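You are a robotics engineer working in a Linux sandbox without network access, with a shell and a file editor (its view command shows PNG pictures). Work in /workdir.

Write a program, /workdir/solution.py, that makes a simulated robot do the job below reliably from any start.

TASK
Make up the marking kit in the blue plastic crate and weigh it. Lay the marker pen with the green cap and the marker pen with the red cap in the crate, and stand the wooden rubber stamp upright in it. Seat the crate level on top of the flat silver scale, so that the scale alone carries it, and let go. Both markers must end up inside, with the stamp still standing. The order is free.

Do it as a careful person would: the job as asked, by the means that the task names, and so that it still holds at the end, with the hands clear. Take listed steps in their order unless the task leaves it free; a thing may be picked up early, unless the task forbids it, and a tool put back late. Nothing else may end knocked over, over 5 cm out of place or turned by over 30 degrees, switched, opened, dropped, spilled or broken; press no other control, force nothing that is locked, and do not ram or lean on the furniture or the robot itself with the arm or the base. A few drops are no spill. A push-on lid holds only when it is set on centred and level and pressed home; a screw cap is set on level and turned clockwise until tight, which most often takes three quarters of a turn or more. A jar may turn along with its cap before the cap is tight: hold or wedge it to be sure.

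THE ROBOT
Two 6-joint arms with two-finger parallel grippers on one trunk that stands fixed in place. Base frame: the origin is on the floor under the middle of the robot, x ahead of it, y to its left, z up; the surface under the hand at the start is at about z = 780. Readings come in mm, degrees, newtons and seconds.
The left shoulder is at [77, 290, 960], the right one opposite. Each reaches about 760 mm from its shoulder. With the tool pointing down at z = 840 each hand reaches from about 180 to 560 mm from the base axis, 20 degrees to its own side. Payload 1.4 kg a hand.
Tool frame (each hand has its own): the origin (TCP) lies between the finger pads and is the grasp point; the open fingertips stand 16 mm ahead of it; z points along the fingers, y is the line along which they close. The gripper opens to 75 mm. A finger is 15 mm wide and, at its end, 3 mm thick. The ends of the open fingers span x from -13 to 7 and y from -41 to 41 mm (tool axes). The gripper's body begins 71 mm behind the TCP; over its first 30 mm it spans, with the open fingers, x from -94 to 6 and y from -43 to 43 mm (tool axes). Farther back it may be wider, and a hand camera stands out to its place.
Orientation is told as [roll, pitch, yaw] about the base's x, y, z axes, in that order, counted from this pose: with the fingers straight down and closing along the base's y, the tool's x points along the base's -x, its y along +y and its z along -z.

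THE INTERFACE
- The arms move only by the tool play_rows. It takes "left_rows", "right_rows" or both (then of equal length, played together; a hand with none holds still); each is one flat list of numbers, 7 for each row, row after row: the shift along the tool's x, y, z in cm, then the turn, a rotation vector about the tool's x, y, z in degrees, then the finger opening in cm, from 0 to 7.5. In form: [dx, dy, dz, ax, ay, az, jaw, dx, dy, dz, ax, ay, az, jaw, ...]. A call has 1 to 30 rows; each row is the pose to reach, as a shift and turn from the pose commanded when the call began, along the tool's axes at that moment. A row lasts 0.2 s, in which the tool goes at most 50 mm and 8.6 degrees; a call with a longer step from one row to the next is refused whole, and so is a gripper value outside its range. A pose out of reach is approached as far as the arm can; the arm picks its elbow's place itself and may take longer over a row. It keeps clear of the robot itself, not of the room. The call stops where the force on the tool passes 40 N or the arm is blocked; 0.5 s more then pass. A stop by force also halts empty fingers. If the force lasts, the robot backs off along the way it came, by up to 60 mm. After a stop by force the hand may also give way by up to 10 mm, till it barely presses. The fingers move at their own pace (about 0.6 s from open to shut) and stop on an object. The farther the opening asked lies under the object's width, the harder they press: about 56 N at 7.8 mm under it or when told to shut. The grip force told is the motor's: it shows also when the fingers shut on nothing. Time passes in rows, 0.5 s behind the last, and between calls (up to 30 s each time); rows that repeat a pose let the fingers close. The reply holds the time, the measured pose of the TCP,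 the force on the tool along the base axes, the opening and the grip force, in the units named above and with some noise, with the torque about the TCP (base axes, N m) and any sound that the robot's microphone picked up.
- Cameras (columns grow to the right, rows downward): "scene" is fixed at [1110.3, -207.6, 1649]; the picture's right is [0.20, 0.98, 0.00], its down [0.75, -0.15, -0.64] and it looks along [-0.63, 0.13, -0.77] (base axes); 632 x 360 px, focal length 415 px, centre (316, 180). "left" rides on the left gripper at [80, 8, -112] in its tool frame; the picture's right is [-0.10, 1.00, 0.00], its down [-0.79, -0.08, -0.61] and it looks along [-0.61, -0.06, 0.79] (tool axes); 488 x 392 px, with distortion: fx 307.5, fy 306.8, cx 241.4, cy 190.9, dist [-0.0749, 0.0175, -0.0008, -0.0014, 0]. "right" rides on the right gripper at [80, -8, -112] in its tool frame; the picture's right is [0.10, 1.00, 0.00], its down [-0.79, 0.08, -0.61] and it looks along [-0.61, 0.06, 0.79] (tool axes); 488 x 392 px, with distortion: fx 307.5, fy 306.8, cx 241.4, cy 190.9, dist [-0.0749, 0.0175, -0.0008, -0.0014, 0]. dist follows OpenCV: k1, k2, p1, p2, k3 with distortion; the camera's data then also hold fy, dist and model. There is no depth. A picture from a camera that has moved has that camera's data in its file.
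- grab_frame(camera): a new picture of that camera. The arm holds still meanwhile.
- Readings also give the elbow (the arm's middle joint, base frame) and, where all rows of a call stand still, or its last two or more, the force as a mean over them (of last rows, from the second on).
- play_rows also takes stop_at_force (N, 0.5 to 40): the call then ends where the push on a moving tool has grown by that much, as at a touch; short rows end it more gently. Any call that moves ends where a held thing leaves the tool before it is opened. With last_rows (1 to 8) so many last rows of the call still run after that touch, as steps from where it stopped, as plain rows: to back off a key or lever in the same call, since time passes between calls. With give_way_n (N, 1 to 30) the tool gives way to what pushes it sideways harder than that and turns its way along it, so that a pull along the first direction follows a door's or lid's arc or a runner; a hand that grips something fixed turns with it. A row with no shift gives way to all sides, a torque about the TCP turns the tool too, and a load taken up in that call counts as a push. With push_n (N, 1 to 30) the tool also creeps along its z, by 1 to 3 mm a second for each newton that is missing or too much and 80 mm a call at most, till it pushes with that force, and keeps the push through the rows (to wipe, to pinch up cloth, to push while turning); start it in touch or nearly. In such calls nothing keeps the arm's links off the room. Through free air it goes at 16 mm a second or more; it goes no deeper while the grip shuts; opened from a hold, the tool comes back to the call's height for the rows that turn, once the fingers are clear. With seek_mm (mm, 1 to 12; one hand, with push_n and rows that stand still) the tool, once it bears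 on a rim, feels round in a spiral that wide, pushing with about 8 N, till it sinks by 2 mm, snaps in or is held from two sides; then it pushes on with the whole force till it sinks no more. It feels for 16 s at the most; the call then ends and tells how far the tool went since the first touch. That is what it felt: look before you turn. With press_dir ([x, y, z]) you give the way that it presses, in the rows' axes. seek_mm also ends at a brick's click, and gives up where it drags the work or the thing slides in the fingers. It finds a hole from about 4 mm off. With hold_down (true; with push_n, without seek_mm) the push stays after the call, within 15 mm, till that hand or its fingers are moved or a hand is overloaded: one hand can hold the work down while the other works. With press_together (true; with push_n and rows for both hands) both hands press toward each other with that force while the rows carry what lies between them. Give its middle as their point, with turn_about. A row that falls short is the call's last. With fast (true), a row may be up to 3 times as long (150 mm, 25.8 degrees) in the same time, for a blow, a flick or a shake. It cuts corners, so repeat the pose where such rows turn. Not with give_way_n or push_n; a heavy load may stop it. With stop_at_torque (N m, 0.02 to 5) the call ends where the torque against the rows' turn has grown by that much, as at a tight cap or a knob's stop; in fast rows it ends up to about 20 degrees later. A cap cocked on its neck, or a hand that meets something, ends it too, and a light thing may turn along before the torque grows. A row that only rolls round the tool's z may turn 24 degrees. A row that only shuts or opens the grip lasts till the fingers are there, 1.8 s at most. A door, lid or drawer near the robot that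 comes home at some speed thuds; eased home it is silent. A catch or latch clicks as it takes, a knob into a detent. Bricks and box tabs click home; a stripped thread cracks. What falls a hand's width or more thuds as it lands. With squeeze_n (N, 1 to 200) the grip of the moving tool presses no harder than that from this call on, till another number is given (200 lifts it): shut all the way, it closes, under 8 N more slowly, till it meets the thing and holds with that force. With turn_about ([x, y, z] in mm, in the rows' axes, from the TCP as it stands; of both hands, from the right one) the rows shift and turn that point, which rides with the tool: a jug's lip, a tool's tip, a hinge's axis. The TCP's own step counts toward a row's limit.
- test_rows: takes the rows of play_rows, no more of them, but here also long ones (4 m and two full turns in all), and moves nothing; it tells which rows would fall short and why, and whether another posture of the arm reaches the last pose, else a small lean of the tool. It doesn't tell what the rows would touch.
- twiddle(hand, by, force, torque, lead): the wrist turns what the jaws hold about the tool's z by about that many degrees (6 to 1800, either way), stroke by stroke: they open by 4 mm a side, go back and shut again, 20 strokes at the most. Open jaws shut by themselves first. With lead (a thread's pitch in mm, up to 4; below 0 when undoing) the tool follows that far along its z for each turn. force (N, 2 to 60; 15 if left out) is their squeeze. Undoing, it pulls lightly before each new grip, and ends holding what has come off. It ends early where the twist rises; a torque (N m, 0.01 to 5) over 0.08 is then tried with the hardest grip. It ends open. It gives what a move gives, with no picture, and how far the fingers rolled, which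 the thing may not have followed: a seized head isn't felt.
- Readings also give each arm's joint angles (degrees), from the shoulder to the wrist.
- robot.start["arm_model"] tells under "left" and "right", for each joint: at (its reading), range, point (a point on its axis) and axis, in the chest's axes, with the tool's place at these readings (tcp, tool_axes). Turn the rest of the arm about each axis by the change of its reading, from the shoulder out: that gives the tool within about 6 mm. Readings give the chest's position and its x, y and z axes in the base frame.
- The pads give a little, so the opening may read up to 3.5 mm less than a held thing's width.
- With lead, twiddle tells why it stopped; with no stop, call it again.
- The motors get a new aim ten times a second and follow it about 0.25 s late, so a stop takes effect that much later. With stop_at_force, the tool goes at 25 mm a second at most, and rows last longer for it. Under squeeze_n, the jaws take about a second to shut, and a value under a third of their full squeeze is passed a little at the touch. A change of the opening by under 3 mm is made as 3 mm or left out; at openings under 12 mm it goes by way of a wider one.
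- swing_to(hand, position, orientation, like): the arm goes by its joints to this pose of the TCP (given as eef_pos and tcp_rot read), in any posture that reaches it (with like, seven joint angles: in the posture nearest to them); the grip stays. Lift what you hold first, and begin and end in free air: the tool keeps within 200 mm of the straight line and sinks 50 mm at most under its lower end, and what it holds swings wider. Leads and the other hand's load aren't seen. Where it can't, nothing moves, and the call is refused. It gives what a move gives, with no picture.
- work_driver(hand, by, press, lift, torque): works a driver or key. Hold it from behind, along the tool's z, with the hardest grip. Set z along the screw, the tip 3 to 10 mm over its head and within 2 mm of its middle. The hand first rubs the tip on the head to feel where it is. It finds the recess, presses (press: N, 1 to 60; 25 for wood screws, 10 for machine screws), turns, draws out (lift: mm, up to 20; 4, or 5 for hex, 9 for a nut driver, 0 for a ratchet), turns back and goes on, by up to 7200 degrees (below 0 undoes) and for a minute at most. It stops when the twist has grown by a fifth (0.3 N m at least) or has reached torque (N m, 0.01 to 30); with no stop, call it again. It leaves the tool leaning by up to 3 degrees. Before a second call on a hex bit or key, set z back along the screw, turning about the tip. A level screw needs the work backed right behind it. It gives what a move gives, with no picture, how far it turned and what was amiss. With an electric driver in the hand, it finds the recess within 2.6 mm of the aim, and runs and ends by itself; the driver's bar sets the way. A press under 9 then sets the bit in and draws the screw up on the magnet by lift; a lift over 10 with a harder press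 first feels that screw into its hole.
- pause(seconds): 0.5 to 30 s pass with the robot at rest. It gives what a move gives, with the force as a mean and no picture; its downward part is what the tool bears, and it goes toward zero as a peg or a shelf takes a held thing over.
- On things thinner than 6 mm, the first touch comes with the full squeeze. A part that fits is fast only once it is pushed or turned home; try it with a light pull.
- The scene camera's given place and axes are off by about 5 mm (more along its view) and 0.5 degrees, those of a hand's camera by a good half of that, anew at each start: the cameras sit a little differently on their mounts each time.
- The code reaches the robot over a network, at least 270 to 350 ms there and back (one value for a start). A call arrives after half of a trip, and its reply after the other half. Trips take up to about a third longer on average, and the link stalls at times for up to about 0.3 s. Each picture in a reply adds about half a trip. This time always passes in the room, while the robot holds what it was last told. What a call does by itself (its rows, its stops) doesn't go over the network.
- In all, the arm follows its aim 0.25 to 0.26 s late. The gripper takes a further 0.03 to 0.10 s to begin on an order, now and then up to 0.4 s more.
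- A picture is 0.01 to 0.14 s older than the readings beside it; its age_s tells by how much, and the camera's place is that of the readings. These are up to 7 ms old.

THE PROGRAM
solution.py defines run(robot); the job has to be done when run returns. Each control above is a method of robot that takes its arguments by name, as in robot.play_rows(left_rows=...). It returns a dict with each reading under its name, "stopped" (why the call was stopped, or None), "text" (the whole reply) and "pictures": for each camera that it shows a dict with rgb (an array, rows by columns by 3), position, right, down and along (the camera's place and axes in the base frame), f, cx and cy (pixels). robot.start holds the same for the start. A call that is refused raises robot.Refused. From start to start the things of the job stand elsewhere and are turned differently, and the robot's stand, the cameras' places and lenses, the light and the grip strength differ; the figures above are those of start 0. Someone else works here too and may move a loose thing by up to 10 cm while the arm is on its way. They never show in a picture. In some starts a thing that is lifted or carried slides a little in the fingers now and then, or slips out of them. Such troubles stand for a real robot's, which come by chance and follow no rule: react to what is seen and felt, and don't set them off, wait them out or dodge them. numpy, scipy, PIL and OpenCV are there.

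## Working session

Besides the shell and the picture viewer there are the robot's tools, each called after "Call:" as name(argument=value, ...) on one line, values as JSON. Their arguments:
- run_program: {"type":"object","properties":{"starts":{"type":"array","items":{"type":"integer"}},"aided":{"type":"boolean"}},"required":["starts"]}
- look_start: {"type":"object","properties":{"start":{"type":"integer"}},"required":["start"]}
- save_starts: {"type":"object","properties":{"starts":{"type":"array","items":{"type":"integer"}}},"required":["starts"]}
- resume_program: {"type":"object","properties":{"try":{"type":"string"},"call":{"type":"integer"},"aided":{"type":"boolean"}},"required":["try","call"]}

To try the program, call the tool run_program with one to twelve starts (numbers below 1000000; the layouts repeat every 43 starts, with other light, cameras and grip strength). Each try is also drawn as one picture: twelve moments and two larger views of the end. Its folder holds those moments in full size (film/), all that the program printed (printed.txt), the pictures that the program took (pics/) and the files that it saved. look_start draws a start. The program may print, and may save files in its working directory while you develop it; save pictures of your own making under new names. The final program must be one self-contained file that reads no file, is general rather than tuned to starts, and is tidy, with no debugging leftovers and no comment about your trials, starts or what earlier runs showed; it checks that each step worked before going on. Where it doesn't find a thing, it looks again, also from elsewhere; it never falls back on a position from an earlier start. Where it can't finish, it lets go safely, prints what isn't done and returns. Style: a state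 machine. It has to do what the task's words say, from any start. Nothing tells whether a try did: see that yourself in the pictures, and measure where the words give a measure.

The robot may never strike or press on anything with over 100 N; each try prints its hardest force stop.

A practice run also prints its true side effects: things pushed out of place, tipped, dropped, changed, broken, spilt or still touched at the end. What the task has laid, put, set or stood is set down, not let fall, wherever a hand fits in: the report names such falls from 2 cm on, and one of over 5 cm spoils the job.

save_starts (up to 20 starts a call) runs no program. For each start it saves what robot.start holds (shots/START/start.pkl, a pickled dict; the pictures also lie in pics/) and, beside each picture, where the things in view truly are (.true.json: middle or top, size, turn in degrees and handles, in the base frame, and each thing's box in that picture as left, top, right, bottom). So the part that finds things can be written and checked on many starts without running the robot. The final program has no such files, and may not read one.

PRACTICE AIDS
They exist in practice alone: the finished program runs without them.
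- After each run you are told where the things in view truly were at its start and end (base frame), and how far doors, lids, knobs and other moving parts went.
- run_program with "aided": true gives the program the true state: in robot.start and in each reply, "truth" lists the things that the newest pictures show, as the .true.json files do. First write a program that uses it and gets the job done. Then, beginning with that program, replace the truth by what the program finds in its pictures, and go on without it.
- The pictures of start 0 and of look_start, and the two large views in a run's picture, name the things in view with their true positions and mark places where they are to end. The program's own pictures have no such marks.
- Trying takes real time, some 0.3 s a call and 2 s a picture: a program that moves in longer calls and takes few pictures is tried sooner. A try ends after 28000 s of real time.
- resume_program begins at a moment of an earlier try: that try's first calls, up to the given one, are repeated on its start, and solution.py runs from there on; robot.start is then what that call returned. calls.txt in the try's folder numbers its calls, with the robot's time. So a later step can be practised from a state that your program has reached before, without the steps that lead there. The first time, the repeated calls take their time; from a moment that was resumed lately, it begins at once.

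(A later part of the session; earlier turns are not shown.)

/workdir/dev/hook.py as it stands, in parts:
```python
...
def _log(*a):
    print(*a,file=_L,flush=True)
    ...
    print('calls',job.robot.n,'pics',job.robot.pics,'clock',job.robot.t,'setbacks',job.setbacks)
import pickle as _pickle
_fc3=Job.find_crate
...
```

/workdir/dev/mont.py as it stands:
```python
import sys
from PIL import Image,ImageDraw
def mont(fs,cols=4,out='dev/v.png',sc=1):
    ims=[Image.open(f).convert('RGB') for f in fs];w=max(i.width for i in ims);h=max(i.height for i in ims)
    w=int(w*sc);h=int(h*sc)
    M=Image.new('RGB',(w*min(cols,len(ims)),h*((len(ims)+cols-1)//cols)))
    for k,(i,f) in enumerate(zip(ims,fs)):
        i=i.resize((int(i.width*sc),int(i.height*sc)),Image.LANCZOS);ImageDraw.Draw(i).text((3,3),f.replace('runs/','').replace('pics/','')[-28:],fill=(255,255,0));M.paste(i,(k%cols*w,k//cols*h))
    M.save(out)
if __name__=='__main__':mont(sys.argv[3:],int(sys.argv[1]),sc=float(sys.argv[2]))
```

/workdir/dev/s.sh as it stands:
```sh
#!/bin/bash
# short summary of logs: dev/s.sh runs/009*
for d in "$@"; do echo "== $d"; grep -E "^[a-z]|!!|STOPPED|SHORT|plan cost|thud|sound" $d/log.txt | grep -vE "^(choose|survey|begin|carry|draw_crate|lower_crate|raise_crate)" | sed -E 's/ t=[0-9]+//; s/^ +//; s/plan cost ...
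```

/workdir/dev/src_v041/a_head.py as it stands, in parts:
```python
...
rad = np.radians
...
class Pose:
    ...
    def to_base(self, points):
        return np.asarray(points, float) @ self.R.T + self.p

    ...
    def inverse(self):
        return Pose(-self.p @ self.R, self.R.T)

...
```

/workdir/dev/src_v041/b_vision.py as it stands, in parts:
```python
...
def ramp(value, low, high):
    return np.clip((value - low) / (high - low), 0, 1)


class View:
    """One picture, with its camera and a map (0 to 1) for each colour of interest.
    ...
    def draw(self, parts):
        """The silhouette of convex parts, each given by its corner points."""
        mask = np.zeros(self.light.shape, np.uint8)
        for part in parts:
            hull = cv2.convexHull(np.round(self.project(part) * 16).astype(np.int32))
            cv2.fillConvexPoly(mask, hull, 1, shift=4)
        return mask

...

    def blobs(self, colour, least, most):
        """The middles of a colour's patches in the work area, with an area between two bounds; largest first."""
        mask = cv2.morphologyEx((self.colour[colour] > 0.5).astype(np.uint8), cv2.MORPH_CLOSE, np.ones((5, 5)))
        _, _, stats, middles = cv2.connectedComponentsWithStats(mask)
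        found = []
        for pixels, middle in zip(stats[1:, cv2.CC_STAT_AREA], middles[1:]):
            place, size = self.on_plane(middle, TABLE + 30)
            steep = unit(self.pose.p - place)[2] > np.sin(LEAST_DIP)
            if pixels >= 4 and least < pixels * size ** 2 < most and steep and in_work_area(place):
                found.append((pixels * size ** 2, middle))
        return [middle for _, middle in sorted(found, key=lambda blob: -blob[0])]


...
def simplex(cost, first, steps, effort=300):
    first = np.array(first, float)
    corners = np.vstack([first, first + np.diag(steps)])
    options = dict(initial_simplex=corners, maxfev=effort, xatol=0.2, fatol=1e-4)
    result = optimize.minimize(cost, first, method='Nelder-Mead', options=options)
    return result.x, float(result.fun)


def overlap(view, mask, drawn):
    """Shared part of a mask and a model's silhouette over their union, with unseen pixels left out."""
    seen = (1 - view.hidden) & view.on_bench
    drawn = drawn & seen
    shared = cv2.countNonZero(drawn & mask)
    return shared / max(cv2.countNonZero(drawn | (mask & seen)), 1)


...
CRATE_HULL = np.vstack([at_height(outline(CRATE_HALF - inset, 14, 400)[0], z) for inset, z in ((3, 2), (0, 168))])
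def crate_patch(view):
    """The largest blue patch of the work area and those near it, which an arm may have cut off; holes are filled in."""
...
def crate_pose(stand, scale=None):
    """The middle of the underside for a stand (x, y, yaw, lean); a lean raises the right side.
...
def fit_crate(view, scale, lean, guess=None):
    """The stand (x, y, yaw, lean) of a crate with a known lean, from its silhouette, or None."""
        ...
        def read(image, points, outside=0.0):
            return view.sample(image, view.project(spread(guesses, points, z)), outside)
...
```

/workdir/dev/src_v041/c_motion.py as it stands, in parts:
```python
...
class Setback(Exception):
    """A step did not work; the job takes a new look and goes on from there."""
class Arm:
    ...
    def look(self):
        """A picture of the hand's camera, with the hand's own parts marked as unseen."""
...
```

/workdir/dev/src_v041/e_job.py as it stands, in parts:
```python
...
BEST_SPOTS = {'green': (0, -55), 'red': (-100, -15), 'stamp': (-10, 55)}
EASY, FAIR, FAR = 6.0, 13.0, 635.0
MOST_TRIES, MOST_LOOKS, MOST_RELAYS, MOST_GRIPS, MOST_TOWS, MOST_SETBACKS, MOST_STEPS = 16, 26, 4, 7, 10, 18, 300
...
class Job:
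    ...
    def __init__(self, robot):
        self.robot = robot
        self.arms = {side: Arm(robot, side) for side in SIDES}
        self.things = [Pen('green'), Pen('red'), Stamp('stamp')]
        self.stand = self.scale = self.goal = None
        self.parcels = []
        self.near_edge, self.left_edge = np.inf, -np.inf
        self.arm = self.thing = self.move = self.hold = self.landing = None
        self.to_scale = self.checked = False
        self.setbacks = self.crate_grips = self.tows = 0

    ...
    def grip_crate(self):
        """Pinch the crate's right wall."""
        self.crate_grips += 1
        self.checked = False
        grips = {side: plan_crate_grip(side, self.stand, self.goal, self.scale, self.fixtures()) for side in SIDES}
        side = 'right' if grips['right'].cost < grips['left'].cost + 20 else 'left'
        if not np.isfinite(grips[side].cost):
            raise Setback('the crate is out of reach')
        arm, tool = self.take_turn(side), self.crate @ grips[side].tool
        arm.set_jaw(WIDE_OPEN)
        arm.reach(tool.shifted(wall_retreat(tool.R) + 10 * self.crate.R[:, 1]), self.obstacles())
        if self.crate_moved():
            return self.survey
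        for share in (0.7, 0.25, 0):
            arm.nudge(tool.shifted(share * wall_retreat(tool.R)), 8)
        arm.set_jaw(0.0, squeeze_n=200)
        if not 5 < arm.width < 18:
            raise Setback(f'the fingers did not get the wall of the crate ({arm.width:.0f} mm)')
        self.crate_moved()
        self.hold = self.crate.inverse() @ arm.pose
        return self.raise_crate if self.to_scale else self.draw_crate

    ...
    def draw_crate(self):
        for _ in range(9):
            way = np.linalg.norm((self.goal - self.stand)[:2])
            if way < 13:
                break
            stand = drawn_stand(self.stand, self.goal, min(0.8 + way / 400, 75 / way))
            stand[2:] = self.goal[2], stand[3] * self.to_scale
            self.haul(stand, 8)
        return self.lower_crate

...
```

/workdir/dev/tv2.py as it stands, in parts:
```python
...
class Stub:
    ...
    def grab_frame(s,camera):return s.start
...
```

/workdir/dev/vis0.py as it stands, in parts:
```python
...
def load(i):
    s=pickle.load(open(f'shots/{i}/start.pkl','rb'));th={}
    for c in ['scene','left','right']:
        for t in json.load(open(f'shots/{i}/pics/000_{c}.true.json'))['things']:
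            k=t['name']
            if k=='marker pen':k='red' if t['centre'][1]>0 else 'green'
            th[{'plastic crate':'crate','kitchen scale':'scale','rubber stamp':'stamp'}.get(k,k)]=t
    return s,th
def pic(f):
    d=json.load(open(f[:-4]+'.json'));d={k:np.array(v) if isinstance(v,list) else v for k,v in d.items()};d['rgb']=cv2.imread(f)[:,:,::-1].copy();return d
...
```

Call:
run_program(starts=[7023,7024,7025,7026,7027,7028,7029,7030,7031,7032,7033,7034], aided=true)

```text
start 7023: the program ran to its end; ended at 305 s after 140 calls; force stops 0; side effects: none; picture: runs/046_start7023/film.png
truly, at the start (base frame, mm): marker pen middle [385.0, -304.0, 789.0], turned -7.0 degrees; route crate top [608.0, -50.0, 792.0], turned 0.0 degrees; marker pen middle [568.0, 190.0, 789.0], turned -111.0 degrees; rubber stamp middle [424.0, 305.0, 819.0], turned -172.0 degrees; plastic crate middle [608.0, -50.0, 865.0], turned 0.0 degrees; kitchen scale middle [608.0, -320.0, 789.0], turned 90.0 degrees
truly, at the end (base frame, mm): marker pen middle [626.0, -237.0, 818.0], turned 121.0 degrees; route crate top [598.0, -310.0, 810.0], turned 0.0 degrees; marker pen middle [533.0, -338.0, 819.0], turned -74.0 degrees; rubber stamp middle [674.0, -229.0, 849.0], turned 173.0 degrees; plastic crate middle [598.0, -310.0, 883.0], turned 0.0 degrees; kitchen scale middle [608.0, -320.0, 789.0], turned 90.0 degrees
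truly, parts that move: kitchen scale tare button slides from 0 (shut) to 2 (open) mm: -0 at the start, -0 to 2 on the way, 2 at the end; print key slides from 0 (shut) to 3 (open) mm: -0 at the start, -0 to -0 on the way, -0 at the end; printer lid turns from 0 (shut) to 105 (open) degrees: -0 at the start, -0 to -0 on the way, -0 at the end
Done: the packed crate is seated on the scale.
calls 140 pics 39 clock 304.5 setbacks 0

start 7024: the program ran to its end; ended at 260 s after 121 calls; force stops 0; side effects: none; picture: runs/046_start7024/film.png
truly, at the start (base frame, mm): marker pen middle [347.0, -370.0, 789.0], turned -73.0 degrees; route crate top [510.0, -4.0, 792.0], turned 0.0 degrees; marker pen middle [686.0, 210.0, 789.0], turned 153.0 degrees; rubber stamp middle [435.0, 243.0, 819.0], turned -58.0 degrees; plastic crate middle [510.0, -4.0, 865.0], turned 0.0 degrees; kitchen scale middle [595.0, -285.0, 789.0], turned 85.0 degrees
truly, at the end (base frame, mm): marker pen middle [591.0, -272.0, 818.0], turned 129.0 degrees; route crate top [589.0, -270.0, 810.0], turned -1.0 degrees; marker pen middle [493.0, -318.0, 819.0], turned 42.0 degrees; rubber stamp middle [657.0, -222.0, 849.0], turned 13.0 degrees; plastic crate middle [589.0, -270.0, 883.0], turned -1.0 degrees; kitchen scale middle [595.0, -285.0, 789.0], turned 85.0 degrees
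truly, parts that move: print key slides from 0 (shut) to 3 (open) mm: -0 at the start, -0 to -0 on the way, -0 at the end; kitchen scale tare button slides from 0 (shut) to 2 (open) mm: -0 at the start, -0 to 2 on the way, 2 at the end; printer lid turns from 0 (shut) to 105 (open) degrees: -0 at the start, -0 to -0 on the way, -0 at the end
Done: the packed crate is seated on the scale.
calls 121 pics 33 clock 259.3 setbacks 0

start 7025: the program ran to its end; ended at 296 s after 138 calls; force stops 0; side effects: none; picture: runs/046_start7025/film.png
truly, at the start (base frame, mm): marker pen middle [466.0, -335.0, 789.0], turned -20.0 degrees; route crate top [599.0, -28.0, 792.0], turned 0.0 degrees; marker pen middle [731.0, 186.0, 789.0], turned -18.0 degrees; rubber stamp middle [651.0, 279.0, 819.0], turned 9.0 degrees; plastic crate middle [599.0, -28.0, 865.0], turned 0.0 degrees; kitchen scale middle [731.0, -328.0, 789.0], turned -92.0 degrees
truly, at the end (base frame, mm): marker pen middle [701.0, -330.0, 818.0], turned 127.0 degrees; route crate top [709.0, -328.0, 810.0], turned -3.0 degrees; marker pen middle [573.0, -393.0, 820.0], turned -127.0 degrees; rubber stamp middle [769.0, -293.0, 849.0], turned -8.0 degrees; plastic crate middle [709.0, -328.0, 883.0], turned -3.0 degrees; kitchen scale middle [731.0, -328.0, 789.0], turned -92.0 degrees
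truly, parts that move: kitchen scale tare button slides from 0 (shut) to 2 (open) mm: -0 at the start, -0 to 2 on the way, 2 at the end; left charging contact slides from 0 (shut) to 2 (open) mm: -0 at the start, -0 to -0 on the way, -0 at the end; print key slides from 0 (shut) to 3 (open) mm: -0 at the start, -0 to -0 on the way, -0 at the end; printer lid turns from 0 (shut) to 105 (open) degrees: -0 at the start, -0 to -0 on the way, -0 at the end
Done: the packed crate is seated on the scale.
calls 138 pics 39 clock 295.1 setbacks 0

start 7026: the program ran to its end; ended at 266 s after 120 calls; force stops 0; side effects: none; picture: runs/046_start7026/film.png
truly, at the start (base frame, mm): marker pen middle [325.0, -293.0, 789.0], turned 142.0 degrees; route crate top [460.0, 90.0, 792.0], turned 0.0 degrees; marker pen middle [500.0, 320.0, 789.0], turned 0.0 degrees; rubber stamp middle [369.0, 307.0, 819.0], turned -52.0 degrees; plastic crate middle [460.0, 90.0, 865.0], turned 0.0 degrees; kitchen scale middle [515.0, -217.0, 789.0], turned -176.0 degrees; kitchen scale tare button middle [441.0, -132.0, 799.0], slid to -0.0 (shut 0.0, open 2.0); wrapped parcel middle [615.0, -440.0, 812.0], turned -89.0 degrees
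truly, at the end (base frame, mm): marker pen middle [540.0, -148.0, 818.0], turned -32.0 degrees; route crate top [514.0, -188.0, 810.0], turned 1.0 degrees; marker pen middle [470.0, -67.0, 818.0], turned 0.0 degrees; rubber stamp middle [589.0, -133.0, 849.0], turned -32.0 degrees; plastic crate middle [514.0, -188.0, 883.0], turned 1.0 degrees; kitchen scale middle [515.0, -217.0, 789.0], turned -176.0 degrees
truly, parts that move: kitchen scale tare button slides from 0 (shut) to 2 (open) mm: -0 at the start, -0 to -0 on the way, -0 at the end; printer lid turns from 0 (shut) to 105 (open) degrees: -0 at the start, -0 to -0 on the way, -0 at the end
Done: the packed crate is seated on the scale.
calls 120 pics 32 clock 265.2 setbacks 0

start 7027: the program ran to its end; ended at 254 s after 123 calls; force stops 0; side effects: none; picture: runs/046_start7027/film.png
truly, at the start (base frame, mm): marker pen middle [279.0, -410.0, 789.0], turned 68.0 degrees; route crate top [497.0, -50.0, 792.0], turned 0.0 degrees; marker pen middle [594.0, 221.0, 789.0], turned 134.0 degrees; rubber stamp middle [300.0, 197.0, 819.0], turned -91.0 degrees; plastic crate middle [497.0, -50.0, 865.0], turned 0.0 degrees; kitchen scale middle [497.0, -320.0, 789.0], turned 90.0 degrees; kitchen scale tare button middle [587.0, -252.0, 799.0], slid to -0.0 (shut 0.0, open 2.0)
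truly, at the end (base frame, mm): marker pen middle [513.0, -284.0, 818.0], turned 139.0 degrees; route crate top [499.0, -301.0, 810.0], turned 0.0 degrees; marker pen middle [419.0, -326.0, 818.0], turned 107.0 degrees; rubber stamp middle [554.0, -266.0, 849.0], turned 2.0 degrees; plastic crate middle [498.0, -301.0, 883.0], turned 0.0 degrees; kitchen scale middle [497.0, -320.0, 789.0], turned 90.0 degrees
truly, parts that move: kitchen scale tare button slides from 0 (shut) to 2 (open) mm: -0 at the start, -0 to -0 on the way, -0 at the end
Done: the packed crate is seated on the scale.
calls 123 pics 34 clock 253.7 setbacks 0

start 7028: the program ran to its end; ended at 313 s after 145 calls; force stops 0; side effects: none; picture: runs/046_start7028/film.png
truly, at the start (base frame, mm): marker pen middle [379.0, -278.0, 789.0], turned 110.0 degrees; route crate top [577.0, 97.0, 792.0], turned -1.0 degrees; marker pen middle [623.0, 287.0, 789.0], turned -13.0 degrees; rubber stamp middle [438.0, 328.0, 819.0], turned 26.0 degrees; plastic crate middle [577.0, 97.0, 865.0], turned -1.0 degrees; kitchen scale middle [556.0, -245.0, 789.0], turned -86.0 degrees; kitchen scale tare button middle [470.0, -319.0, 799.0], slid to -0.0 (shut 0.0, open 2.0)
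truly, at the end (base frame, mm): marker pen middle [539.0, -170.0, 818.0], turned -174.0 degrees; route crate top [548.0, -199.0, 810.0], turned 5.0 degrees; marker pen middle [425.0, -238.0, 819.0], turned -85.0 degrees; rubber stamp middle [544.0, -147.0, 849.0], turned 5.0 degrees; plastic crate middle [548.0, -199.0, 883.0], turned 5.0 degrees; kitchen scale middle [556.0, -245.0, 789.0], turned -86.0 degrees
truly, parts that move: kitchen scale tare button slides from 0 (shut) to 2 (open) mm: -0 at the start, -0 to -0 on the way, -0 at the end
Setback in carry: the left arm was stopped: stopped in row 5 (left hand): the held thing left the tool; the commanded pose is now the measured one
Done: the packed crate is seated on the scale.
calls 145 pics 37 clock 312.6 setbacks 1

start 7029: the program ran to its end; ended at 382 s after 147 calls; force stops 0; side effects: none; picture: runs/046_start7029/film.png
truly, at the start (base frame, mm): marker pen middle [409.0, -160.0, 789.0], turned 85.0 degrees; route crate top [583.0, 110.0, 792.0], turned 177.0 degrees; marker pen middle [600.0, 323.0, 789.0], turned 0.0 degrees; rubber stamp middle [431.0, 402.0, 819.0], turned -149.0 degrees; plastic crate middle [583.0, 110.0, 865.0], turned 177.0 degrees; kitchen scale middle [560.0, -177.0, 789.0], turned 90.0 degrees
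truly, at the end (base frame, mm): marker pen middle [616.0, -158.0, 818.0], turned 10.0 degrees; route crate top [596.0, -170.0, 810.0], turned 178.0 degrees; marker pen middle [500.0, -174.0, 819.0], turned -125.0 degrees; rubber stamp middle [603.0, -119.0, 849.0], turned 167.0 degrees; plastic crate middle [596.0, -170.0, 883.0], turned 178.0 degrees; kitchen scale middle [585.0, -181.0, 789.0], turned 85.0 degrees
truly, parts that move: printer lid turns from 0 (shut) to 105 (open) degrees: -0 at the start, -0 to -0 on the way, -0 at the end; print key slides from 0 (shut) to 3 (open) mm: -0 at the start, -0 to -0 on the way, -0 at the end; kitchen scale tare button slides from 0 (shut) to 2 (open) mm: -0 at the start, -0 to -0 on the way, -0 at the end
Setback in pick: the fingers did not get the green marker (0 mm)
Done: the packed crate is seated on the scale.
calls 147 pics 39 clock 381.6 setbacks 1

start 7030: the program ran to its end; ended at 272 s after 124 calls; force stops 0; side effects: none; picture: runs/046_start7030/film.png
truly, at the start (base frame, mm): marker pen middle [332.0, -247.0, 789.0], turned 105.0 degrees; route crate top [521.0, 137.0, 792.0], turned -179.0 degrees; marker pen middle [550.0, 334.0, 789.0], turned 0.0 degrees; rubber stamp middle [482.0, 406.0, 819.0], turned -12.0 degrees; plastic crate middle [521.0, 137.0, 865.0], turned -179.0 degrees; kitchen scale middle [604.0, -215.0, 789.0], turned 98.0 degrees
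truly, at the end (base frame, mm): marker pen middle [601.0, -108.0, 820.0], turned 110.0 degrees; marker pen middle [476.0, -193.0, 820.0], turned -87.0 degrees; rubber stamp middle [658.0, -143.0, 849.0], turned 33.0 degrees; plastic crate middle [599.0, -175.0, 883.0], turned -177.0 degrees; kitchen scale middle [604.0, -215.0, 789.0], turned 98.0 degrees
truly, parts that move: kitchen scale tare button slides from 0 (shut) to 2 (open) mm: -0 at the start, -0 to -0 on the way, -0 at the end; printer lid turns from 0 (shut) to 105 (open) degrees: -0 at the start, -0 to -0 on the way, -0 at the end
Done: the packed crate is seated on the scale.
calls 124 pics 34 clock 271.6 setbacks 0

start 7031: the program ran to its end; ended at 263 s after 126 calls; force stops 0; side effects: none; picture: runs/046_start7031/film.png
truly, at the start (base frame, mm): marker pen middle [366.0, -344.0, 789.0], turned 103.0 degrees; route crate top [477.0, 33.0, 792.0], turned -1.0 degrees; marker pen middle [550.0, 263.0, 789.0], turned 0.0 degrees; rubber stamp middle [436.0, 243.0, 819.0], turned 176.0 degrees; plastic crate middle [477.0, 33.0, 865.0], turned -1.0 degrees; kitchen scale middle [563.0, -283.0, 789.0], turned -176.0 degrees; kitchen scale tare button middle [489.0, -198.0, 799.0], slid to -0.0 (shut 0.0, open 2.0)
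truly, at the end (base frame, mm): marker pen middle [612.0, -147.0, 819.0], turned -2.0 degrees; route crate top [561.0, -242.0, 810.0], turned -2.0 degrees; marker pen middle [425.0, -254.0, 819.0], turned -77.0 degrees; rubber stamp middle [602.0, -125.0, 849.0], turned 178.0 degrees; plastic crate middle [561.0, -242.0, 883.0], turned -2.0 degrees; kitchen scale middle [563.0, -283.0, 789.0], turned -176.0 degrees; kitchen scale tare button middle [489.0, -198.0, 797.0], slid to 2.0 (shut 0.0, open 2.0)
truly, parts that move: kitchen scale tare button slides from 0 (shut) to 2 (open) mm: -0 at the start, -0 to 2 on the way, 2 at the end
Done: the packed crate is seated on the scale.
calls 126 pics 34 clock 262.6 setbacks 0

start 7032: the program ran to its end; ended at 271 s after 126 calls; force stops 0; side effects: none; picture: runs/046_start7032/film.png
truly, at the start (base frame, mm): marker pen middle [377.0, -247.0, 789.0], turned -69.0 degrees; route crate top [560.0, 43.0, 792.0], turned 0.0 degrees; marker pen middle [600.0, 243.0, 789.0], turned -7.0 degrees; rubber stamp middle [444.0, 253.0, 819.0], turned -118.0 degrees; plastic crate middle [560.0, 43.0, 865.0], turned 0.0 degrees; kitchen scale middle [560.0, -227.0, 789.0], turned 90.0 degrees
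truly, at the end (base frame, mm): marker pen middle [573.0, -188.0, 818.0], turned -33.0 degrees; route crate top [557.0, -212.0, 810.0], turned -2.0 degrees; marker pen middle [462.0, -248.0, 819.0], turned -78.0 degrees; rubber stamp middle [566.0, -94.0, 849.0], turned 178.0 degrees; plastic crate middle [557.0, -212.0, 883.0], turned -2.0 degrees; kitchen scale middle [560.0, -227.0, 789.0], turned 90.0 degrees
truly, parts that move: kitchen scale tare button slides from 0 (shut) to 2 (open) mm: -0 at the start, -0 to 2 on the way, 2 at the end
Done: the packed crate is seated on the scale.
calls 126 pics 35 clock 270.4 setbacks 0

start 7033: the program ran to its end; ended at 253 s after 119 calls; force stops 0; side effects: none; picture: runs/046_start7033/film.png
truly, at the start (base frame, mm): marker pen middle [282.0, -292.0, 789.0], turned -88.0 degrees; route crate top [467.0, 38.0, 792.0], turned 177.0 degrees; marker pen middle [571.0, 301.0, 789.0], turned -96.0 degrees; rubber stamp middle [285.0, 317.0, 819.0], turned -157.0 degrees; plastic crate middle [467.0, 38.0, 865.0], turned 177.0 degrees; kitchen scale middle [505.0, -285.0, 789.0], turned -87.0 degrees; kitchen scale tare button middle [418.0, -357.0, 799.0], slid to -0.0 (shut 0.0, open 2.0)
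truly, at the end (base frame, mm): marker pen middle [504.0, -192.0, 818.0], turned 144.0 degrees; route crate top [507.0, -245.0, 810.0], turned -179.0 degrees; marker pen middle [383.0, -256.0, 820.0], turned -77.0 degrees; rubber stamp middle [506.0, -144.0, 849.0], turned 44.0 degrees; plastic crate middle [507.0, -244.0, 883.0], turned -179.0 degrees; kitchen scale middle [505.0, -285.0, 789.0], turned -87.0 degrees
truly, parts that move: kitchen scale tare button slides from 0 (shut) to 2 (open) mm: -0 at the start, -0 to -0 on the way, -0 at the end
Done: the packed crate is seated on the scale.
calls 119 pics 32 clock 251.8 setbacks 0

start 7034: the program ran to its end; ended at 301 s after 141 calls; force stops 0; side effects: none; picture: runs/046_start7034/film.png
truly, at the start (base frame, mm): marker pen middle [365.0, -317.0, 789.0], turned 87.0 degrees; route crate top [483.0, -17.0, 792.0], turned 178.0 degrees; marker pen middle [625.0, 184.0, 789.0], turned -10.0 degrees; rubber stamp middle [416.0, 272.0, 819.0], turned 2.0 degrees; plastic crate middle [483.0, -17.0, 865.0], turned 178.0 degrees; kitchen scale middle [528.0, -354.0, 789.0], turned -89.0 degrees; kitchen scale tare button middle [439.0, -424.0, 799.0], slid to -0.0 (shut 0.0, open 2.0)
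truly, at the end (base frame, mm): marker pen middle [565.0, -242.0, 818.0], turned -30.0 degrees; route crate top [527.0, -296.0, 810.0], turned -175.0 degrees; marker pen middle [400.0, -319.0, 819.0], turned -70.0 degrees; rubber stamp middle [560.0, -192.0, 849.0], turned 49.0 degrees; plastic crate middle [527.0, -295.0, 883.0], turned -175.0 degrees; kitchen scale middle [528.0, -354.0, 789.0], turned -89.0 degrees
truly, parts that move: kitchen scale tare button slides from 0 (shut) to 2 (open) mm: -0 at the start, -0 to -0 on the way, -0 at the end; print key slides from 0 (shut) to 3 (open) mm: -0 at the start, -0 to -0 on the way, -0 at the end; printer lid turns from 0 (shut) to 105 (open) degrees: -0 at the start, -0 to -0 on the way, -0 at the end
Setback in pick: the left arm was stopped: stopped in row 6 (left hand): the held thing left the tool; the commanded pose is now the measured one
Done: the packed crate is seated on the scale.
calls 141 pics 38 clock 300.4 setbacks 1
```

```bash
cd /workdir; dev/s.sh runs/046_start7029; grep -nE "scale " runs/046_start7029/log.txt | cut -c1-125 | head -24
cat > dev/t20.py <<'E'
import sys
exec(open('dev/tv2.py').read().split("if __name__")[0])
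def mk(d):
    v=View.__new__(View);v.__dict__.update(d);v.pose=Pose(*d['pose']);v.colour={'blue':d['colour']['blue'].astype(np.float32)};return v
def fit_lean(view,scale,stand):
    mask,_=crate_patch(view)
    def cost(v):return -overlap(view,mask,view.draw([crate_pose([v[0],v[1],rad(v[2]),rad(v[3])],scale).to_base(CRATE_HULL)]))
    first=stand*[1,1,57.296,57.296]
    b,c=simplex(cost,first,[5,5,1.5,-5]);b,c=simplex(cost,b,[5,5,1.5,2])
    return b,-c,-cost(first)
def run1(d):
    out=[]
    for h in pickle.load(open(d+'/held.pkl','rb')):
        v=mk(h['view']);scale=Pose(*h['scale'])
        st=fit_crate(v,scale,rad(13),h['before'])
        if st is None:out.append((d[-4:],h['n'],np.degrees(h['stand'][3]),h['true'].get('tilt') or 0,np.nan,0,0,h['width'],0));continue
        b,c,c0=fit_lean(v,scale,st)
        out.append((d[-4:],h['n'],np.degrees(h['stand'][3]),h['true'].get('tilt') or 0,b[3],c,c0,h['width'],np.linalg.norm(h['stand'][:2]-scale.p[:2])))
    return out
if __name__=='__main__':
    R=Pool(2).map(run1,sys.argv[1:]);pickle.dump(R,open('dev/t20.pkl','wb'))
    for o in R:print(o[0][0],' '.join('%.0f/%d/%.1f'%(r[2],r[3],r[4]) for r in o))
E
time python dev/t20.py runs/046*
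```

```text
== runs/046_start7029
search #6 green;pick #8 red;c 2.4 tilt 17  [580 329 795] l sq40 roll -7;set_down #24 ;c 0.3 tilt 15 at [-80 -20 21];pick #34 stamp;c 1.7 tilt 23  [408 403 797] l sq40 roll 0;set_down #48 ;c 1.1 tilt 23 at [20 20 12];pick #57 green;c 25.3 tilt 28  [395 -193 791] l sq40 roll 28;#71 STOPPED stopped in row 3 (left hand): the held thing left the tool; the commanded pose is now the measured one;#71 SHORT stopped in row 3 (left hand) the held thing left the tool; the commanded pose is now the measured one;!! Setback('the fingers did not get the green marker (0 mm)');recover #71 ;pick #77 green;c 8.1 tilt 38  [398 -169 804] r sq40 roll -7;pick #80 green;c 11.9 tilt 40  [403 -216 793] r sq40 roll -14;set_down #94 ;c 4.1 tilt 38 at [40 -40 21];grip_crate #104 ;check_kit #142 ;finish #147 ;

216:   crate [576.2 128.9 -5.8 13.0] err [-13 8 5] -0.8 tilt 11 scale [585 -181] stamp 11
219:   crate [576.2 129.0 -5.9 13.0] err [-13 8 3] -0.9 tilt 11 scale [585 -181] stamp 11
222:   crate [574.6 127.2 -5.7 13.0] err [-13 7 2] -0.7 tilt 12 scale [585 -181] stamp 12
226:   crate [559.2 76.3 0.2 13.0] err [-16 9 2] -0.8 tilt 12 scale [585 -181] stamp 12
229:   crate [551.1 7.1 1.8 13.0] err [-17 7 0] -0.2 tilt 12 scale [585 -181] stamp 12
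232:   crate [555.0 -67.3 2.0 13.0] err [-20 7 -1] 0.0 tilt 11 scale [585 -181] stamp 11
235:   crate [561.1 -135.7 2.4 10.5] err [-21 8 1] -0.6 tilt 10 scale [585 -181] stamp 10
238:   crate [564.6 -162.6 2.1 9.2] err [-21 6 2] 0.1 tilt 8 scale [585 -181] stamp 8
242:   crate [563.6 -169.1 1.1 6.0] err [-23 3 -3] 0.1 tilt 6 scale [585 -181] stamp 6
245:   crate [570.8 -170.6 -0.7 3.0] err [-22 2 -3] 0.3 tilt 4 scale [585 -181] stamp 4
248:   crate [573.8 -169.8 -2.0 0.0] err [-21 0 -4] 0.0 tilt 2 scale [585 -181] stamp 2
251:   crate [576.4 -167.9 -2.7 0.0] err [-21 2 -1] -0.7 tilt 1 scale [585 -181] stamp 1
7023 0/0/3.9 0/0/2.6 13/11/13.0 13/12/13.7 13/12/13.1 13/13/14.9 13/12/14.4 10/9/8.7 9/8/8.5 6/5/6.7 3/3/3.8 0/0/3.3
7024 13/10/13.0 13/10/13.1 13/11/13.0 13/11/13.1 13/11/12.4 13/12/14.4 9/8/10.3 6/6/11.4 3/3/10.7 0/0/1.4
7025 0/0/10.2 0/0/7.2 13/10/15.3 13/11/15.3 13/11/15.3 13/11/13.1 13/10/15.3 13/10/13.0 10/7/6.7 9/6/8.0 6/3/7.5 3/2/8.0 0/1/7.9 0/0/7.5
7026 13/11/12.8 13/10/11.3 13/12/12.6 13/12/14.7 9/8/13.6 9/8/13.4 6/6/13.0 3/4/11.7 0/1/10.0
7027 13/11/12.5 13/12/13.0 13/11/10.4 13/12/12.9 12/12/13.0 9/9/9.5 6/7/7.8 3/4/4.8 0/1/2.9 0/1/2.3
7028 13/12/14.1 13/10/13.3 13/12/16.7 13/12/16.9 11/9/15.9 9/8/16.6 6/6/16.8 3/3/15.1 0/1/13.4
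7029 13/11/14.6 13/11/14.8 13/12/14.1 13/12/13.9 13/12/12.9 13/11/12.8 10/10/10.2 9/8/8.6 6/6/6.4 3/4/3.5 0/2/0.7 0/1/0.1
7030 13/12/14.6 13/12/14.1 13/12/13.4 13/13/13.4 13/13/13.0 12/12/11.9 9/9/7.9 6/6/5.2 3/3/1.8 0/0/-1.4 0/0/-2.1
7031 13/11/12.9 13/12/13.0 13/10/12.3 13/11/12.2 13/13/13.0 9/9/13.0 9/8/12.3 6/6/10.5 3/3/7.5 0/0/4.8
7032 13/12/12.8 13/10/11.1 13/12/11.7 12/12/13.0 9/9/9.4 9/8/9.1 6/6/6.8 3/4/4.7 0/1/1.9 0/1/0.4
7033 13/11/15.1 13/12/14.9 13/11/13.5 13/12/14.1 13/11/12.7 9/8/11.3 9/8/12.4 6/5/10.0 3/3/7.8 0/0/5.0
7034 13/10/12.1 13/11/13.0 13/12/12.8 13/12/12.9 13/12/13.0 13/13/13.2 9/8/12.1 6/7/8.5 3/4/9.2 0/1/7.6 0/1/8.2
real	0m5.506s
user	0m9.960s
sys	0m0.169s
```

```bash
cd /workdir; sed -n '/^search #6/,/^pick #8/p;/^pick #57/,/^set_down #94/p' runs/046_start7029/log.txt | grep -vE "spot (red|stamp)|pic |^choose|^survey" | cut -c1-140; cat > solution.py <<'E'
def run(robot):
    robot.grab_frame(camera='right')
E
```

```text
search #6 t=9 green
   #7 r n=14 at [356 -178 911] off [1 -3 4] [-0 -1 0] F [0 -1 3] w 75.1
   spot green 1.00 [404 -157 785] yaw 87 up 1.0 err [-5 3] 2 | true [409 -160 789] tilt 0
pick #8 t=16 red
pick #57 t=151 green
   plan cost 25.3 tilt 28 into=True tool [395 -193 791] l sq40 roll 28
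   #58 l n=2 at [215 430 1065] off [1 1 1] [0 -0 -0] F [3 0 3] w 43.8
   #60 l n=37 at [368 -171 858] off [-1 1 5] [-0 0 0] F [-4 8 -0] w 43.8
   spot green 0.87 [403 -164 800] yaw 86 up 1.0 err [-6 -4] 1 | true [409 -160 789] tilt 0
   #62 l n=3 at [381 -193 835] off [-1 -2 5] [-1 -0 0] F [-6 12 0] w 43.8
      nudge miss [-0.4 -2.5 0.2]
   spot green 0.78 [405 -163 799] yaw 86 up 1.0 err [-4 -3] 1 | true [409 -160 789] tilt 0
   #64 l n=2 at [390 -194 821] off [-1 -2 5] [-1 -0 0] F [-5 9 0] w 43.8
      nudge miss [0.1 -0.2 0.5]
   #65 l n=3 at [394 -200 812] off [-2 -2 10] [-1 -0 0] F [-6 8 3] w 43.8
      nudge miss [-1.0 -0.3 4.7]
   #66 l n=2 at [394 -200 812] off [-2 -2 16] [-1 -0 0] F [-3 5 4] w 43.8
   #67 l n=3 at [394 -201 813] off [-0 -1 1] [-0 -0 -0] F [-1 2 -0] w 43.8
   #68 l n=2 at [394 -201 812] off [-0 -1 -0] [-0 -0 -0] F [3 -6 1] w 31.0
   #69 l n=2 at [394 -202 810] off [-0 -2 8] [-0 -0 -0] F [2 -6 3] w 31.0
   #70 l n=1 at [394 -203 811] off [-0 -0 0] [-0 -0 0] F [0 0 0] w 31.0
   #71 STOPPED stopped in row 3 (left hand): the held thing left the tool; the commanded pose is now the measured one
   #71 SHORT stopped in row 3 (left hand) the held thing left the tool; the commanded pose is now the measured one
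   #71 l n=4 at [396 -203 816] off [2 -0 6] [-0 -0 0] F [-1 0 -0] w 0.0
   !! Setback('the fingers did not get the green marker (0 mm)')
recover #71 t=198 
   #72 l n=2 at [396 -204 817] off [0 -0 1] [-0 -0 0] F [0 -1 0] w 59.4
   #73 l n=8 at [384 -191 875] off [1 2 -10] [1 1 -0] F [4 -7 -1] w 59.4
   #75 l n=36 at [216 432 1066] off [2 3 1] [0 -0 -0] F [4 0 4] w 59.4
   crate [567.0 115.9 -4.5 0.0] err [-16 6 0] -1.5 tilt 0
   fit_plate [569 -177 780] -7 0.41 true [585 -181 789]
   fit_plate [705 -421 780] 2 0.63
   spot green 0.00 | true [433 -170 788] tilt 27
pick #77 t=212 green
   plan cost 8.1 tilt 38 into=True tool [398 -169 804] r sq40 roll -7
   #78 r n=2 at [214 -429 1064] off [0 -0 -0] [0 0 -0] F [0 -0 -0] w 44.1
   #79 r n=22 at [391 -213 863] off [2 -3 4] [-0 -0 -1] F [-0 -1 2] w 44.1
   spot green 0.87 [437 -168 789] yaw 62 up 1.0 err [4 2] 1 | true [433 -170 788] tilt 27
pick #80 t=235 green
   plan cost 11.9 tilt 40 into=True tool [403 -216 793] r sq40 roll -14
   #81 r n=2 at [390 -213 862] off [1 -2 3] [-0 -0 -1] F [0 0 1] w 44.1
   #82 r n=6 at [373 -246 846] off [1 2 -1] [1 0 0] F [4 -0 -0] w 44.1
   spot green 0.81 [438 -169 786] yaw 62 up 1.0 err [5 1] 1 | true [433 -170 788] tilt 27
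   #84 r n=3 at [387 -233 824] off [-2 -0 -0] [0 0 -0] F [-2 -2 2] w 44.1
      nudge miss [-2.6 -1.9 0.6]
   spot green 0.76 [436 -170 787] yaw 62 up 1.0 err [3 0] 1 | true [433 -170 788] tilt 27
   #86 r n=2 at [394 -226 811] off [-2 -1 -1] [0 0 -1] F [-3 -1 2] w 44.1
      nudge miss [-0.4 -1.0 -0.5]
   #87 r n=3 at [402 -217 800] off [-2 -1 0] [0 0 -0] F [-3 -2 2] w 44.1
      nudge miss [-0.1 0.5 1.0]
   #88 r n=2 at [403 -218 799] off [-1 -2 5] [0 0 -0] F [-8 -2 6] w 44.1
   #89 r n=1 at [403 -218 800] off [0 0 0] [-0 0 0] F [-0 0 0] w 44.1
   #90 r n=4 at [403 -218 800] off [-0 0 0] [0 0 -0] F [-1 -1 0] w 15.4
   #91 r n=6 at [384 -238 843] off [2 1 -1] [-0 0 -0] F [4 -0 -2] w 15.4
carry #91 t=269 
   #92 r n=26 at [600 63 1024] off [4 -4 6] [1 0 -0] F [-10 -8 -3] w 15.4
   crate [567.1 115.9 -4.5 0.0] err [-16 6 0] -1.5 tilt 0
   held: model [-43 0 39] true [-36 -3 48] tilt 68
   #94 r n=6 at [552 61 853] off [5 -2 7] [1 -0 -1] F [-10 -9 -2] w 15.4
set_down #94 t=279 
```

Call:
resume_program(try="runs/041_start7010", call=102)

```text
start 7010: the program ran to its end; ended at 228 s after 1 calls; force stops 0; side effects: route crate is still touched; picture: runs/047_start7010/film.png
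truly, at the start (base frame, mm): marker pen middle [407.0, -358.0, 789.0], turned 91.0 degrees; route crate top [589.0, -1.0, 792.0], turned -175.0 degrees; marker pen middle [603.0, 206.0, 789.0], turned 12.0 degrees; rubber stamp middle [383.0, 258.0, 819.0], turned 69.0 degrees; plastic crate middle [589.0, -1.0, 865.0], turned -175.0 degrees; kitchen scale middle [560.0, -312.0, 789.0], turned -179.0 degrees; kitchen scale tare button middle [490.0, -224.0, 799.0], slid to -0.0 (shut 0.0, open 2.0)
truly, at the end (base frame, mm): marker pen middle [481.0, -30.0, 801.0], turned 138.0 degrees; route crate top [505.0, -15.0, 792.0], turned -179.0 degrees; marker pen middle [402.0, -77.0, 801.0], turned -75.0 degrees; rubber stamp middle [532.0, 14.0, 831.0], turned 0.0 degrees; plastic crate middle [505.0, -15.0, 865.0], turned -179.0 degrees; kitchen scale middle [560.0, -312.0, 789.0], turned -179.0 degrees; kitchen scale tare button middle [490.0, -224.0, 799.0], slid to -0.0 (shut 0.0, open 2.0)
truly, parts that move: kitchen scale tare button slides from 0 (shut) to 2 (open) mm: -0 at the start, -0 to -0 on the way, -0 at the end; left charging contact slides from 0 (shut) to 2 (open) mm: -0 at the start, -0 to -0 on the way, -0 at the end; print key slides from 0 (shut) to 3 (open) mm: -0 at the start, -0 to -0 on the way, -0 at the end
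```

Call:
resume_program(try="runs/041_start7010", call=104)

```text
start 7010: the program ran to its end; ended at 232 s after 1 calls; force stops 0; side effects: route crate is still touched; picture: runs/048_start7010/film.png
truly, at the start (base frame, mm): marker pen middle [407.0, -358.0, 789.0], turned 91.0 degrees; route crate top [589.0, -1.0, 792.0], turned -175.0 degrees; marker pen middle [603.0, 206.0, 789.0], turned 12.0 degrees; rubber stamp middle [383.0, 258.0, 819.0], turned 69.0 degrees; plastic crate middle [589.0, -1.0, 865.0], turned -175.0 degrees; kitchen scale middle [560.0, -312.0, 789.0], turned -179.0 degrees; kitchen scale tare button middle [490.0, -224.0, 799.0], slid to -0.0 (shut 0.0, open 2.0)
truly, at the end (base frame, mm): marker pen middle [489.0, 23.0, 822.0], turned 132.0 degrees; route crate top [505.0, -8.0, 821.0], turned -179.0 degrees; marker pen middle [402.0, -67.0, 842.0], turned -74.0 degrees; rubber stamp middle [533.0, 41.0, 851.0], turned 0.0 degrees; plastic crate middle [505.0, 7.0, 892.0], turned -179.0 degrees; kitchen scale middle [560.0, -312.0, 789.0], turned -179.0 degrees; kitchen scale tare button middle [490.0, -224.0, 799.0], slid to -0.0 (shut 0.0, open 2.0)
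truly, parts that move: kitchen scale tare button slides from 0 (shut) to 2 (open) mm: -0 at the start, -0 to -0 on the way, -0 at the end
```

Call:
resume_program(try="runs/041_start7010", call=106)

```text
start 7010: the program ran to its end; ended at 236 s after 1 calls; force stops 0; side effects: route crate is still touched; picture: runs/049_start7010/film.png
truly, at the start (base frame, mm): marker pen middle [407.0, -358.0, 789.0], turned 91.0 degrees; route crate top [589.0, -1.0, 792.0], turned -175.0 degrees; marker pen middle [603.0, 206.0, 789.0], turned 12.0 degrees; rubber stamp middle [383.0, 258.0, 819.0], turned 69.0 degrees; plastic crate middle [589.0, -1.0, 865.0], turned -175.0 degrees; kitchen scale middle [560.0, -312.0, 789.0], turned -179.0 degrees; kitchen scale tare button middle [490.0, -224.0, 799.0], slid to -0.0 (shut 0.0, open 2.0)
truly, at the end (base frame, mm): marker pen middle [497.0, 15.0, 805.0], turned 120.0 degrees; route crate top [516.0, -52.0, 801.0], turned -177.0 degrees; marker pen middle [413.0, -113.0, 814.0], turned -73.0 degrees; rubber stamp middle [541.0, 33.0, 835.0], turned -5.0 degrees; plastic crate middle [516.0, -47.0, 874.0], turned -177.0 degrees; kitchen scale middle [560.0, -312.0, 789.0], turned -179.0 degrees; kitchen scale tare button middle [490.0, -224.0, 799.0], slid to -0.0 (shut 0.0, open 2.0)
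truly, parts that move: kitchen scale tare button slides from 0 (shut) to 2 (open) mm: -0 at the start, -0 to -0 on the way, -0 at the end
```

```bash
cd /workdir; python dev/mont.py 4 0.9 runs/04[789]_start7010/pics/*[1-9]_right.png $(ls runs/046_start7029/pics/*left.png | tail -9 | head -0) $(ls runs/046_start7029/pics/*.png | awk -F/ '{n=substr($4,1,3)+0} n>=62&&n<=92' | head -9); ls runs/04[789]_start7010/pics/
```

```text
runs/047_start7010/pics/:
133_right.json
133_right.png

runs/048_start7010/pics/:
136_right.json
136_right.png

runs/049_start7010/pics/:
138_right.json
138_right.png
```

View /workdir/dev/v.png

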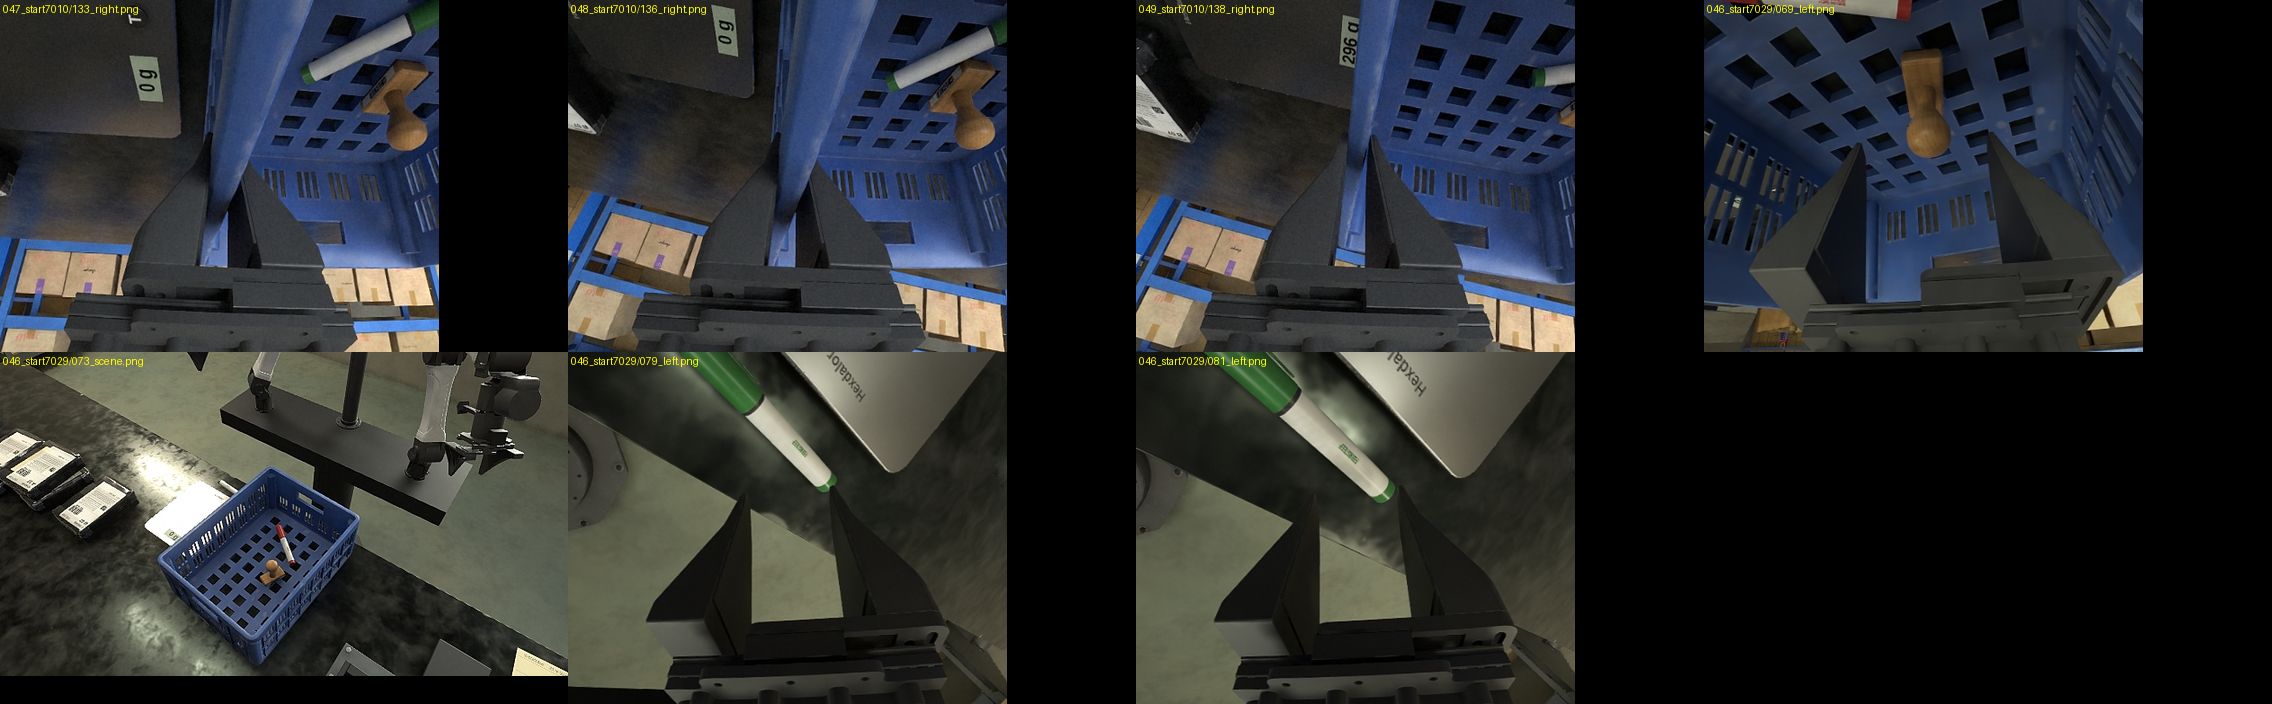

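```bash
cd /workdir; python - <<'E'
p='src/b_vision.py';s=open(p).read()
s=s.replace('''    def blobs(self, colour, least, most):''','''    def crate_drift(self, later):
        """How far, in pixels, the crate has moved from this picture to a later one of the same camera."""
        greys = [(255 * ramp(view.peak, 3.0, 5.6)).astype(np.uint8) for view in (self, later)]
        flow = cv2.DISOpticalFlow_create(cv2.DISOPTICAL_FLOW_PRESET_MEDIUM).calc(*greys, None)
        crate = self.colour['blue'] * (1 - self.hidden) > 0.6
        return float(np.median(np.linalg.norm(flow[crate], axis=-1))) if crate.any() else 0.0

    def blobs(self, colour, least, most):''',1)
open(p,'w').write(s)
E
cat > dev/t21.py <<'E'
exec(open('dev/hp.py').read())
V=[View(pic(glob.glob(f'runs/04{k}_start7010/pics/*right.png')[0])) for k in (7,8,9)]
print(V[0].crate_drift(V[1]),V[0].crate_drift(V[2]))
E
python dev/t21.py
python - <<'E'
p='/workdir/dev/hook.py';s=open(p).read()
s=s[:s.index('import pickle as _pickle')]
s+='''_cd=View.crate_drift
def _cd2(self,later):
    d=_cd(self,later);_log('   drift %.1f'%d);return d
View.crate_drift=_cd2
'''
open(p,'w').write(s)
p='/workdir/src/e_job.py';s=open(p).read()
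s=s.replace("self.hold = self.landing = None","self.hold = self.landing = self.gripped = None")
s=s.replace('''        self.hold = self.crate.inverse() @ arm.pose
        return self.raise_crate''','''        self.hold, self.gripped = self.crate.inverse() @ arm.pose, arm.look()
        return self.raise_crate''')
s=s.replace('''            if way < 13:
                break
''','''            if way < 13:
                break
            if self.to_scale and self.gripped.crate_drift(self.arm.look()) > MOST_DRIFT:
                raise Setback('the crate has slid in the fingers')
''')
s=s.replace("EASY, FAIR, FAR = 6.0, 13.0, 635.0","EASY, FAIR, FAR, MOST_DRIFT = 6.0, 13.0, 635.0, 150.0")
open(p,'w').write(s)
E
dev/build.sh dev
```

```text
2.560242176055908 30.443923950195312
1872 solution.py
```

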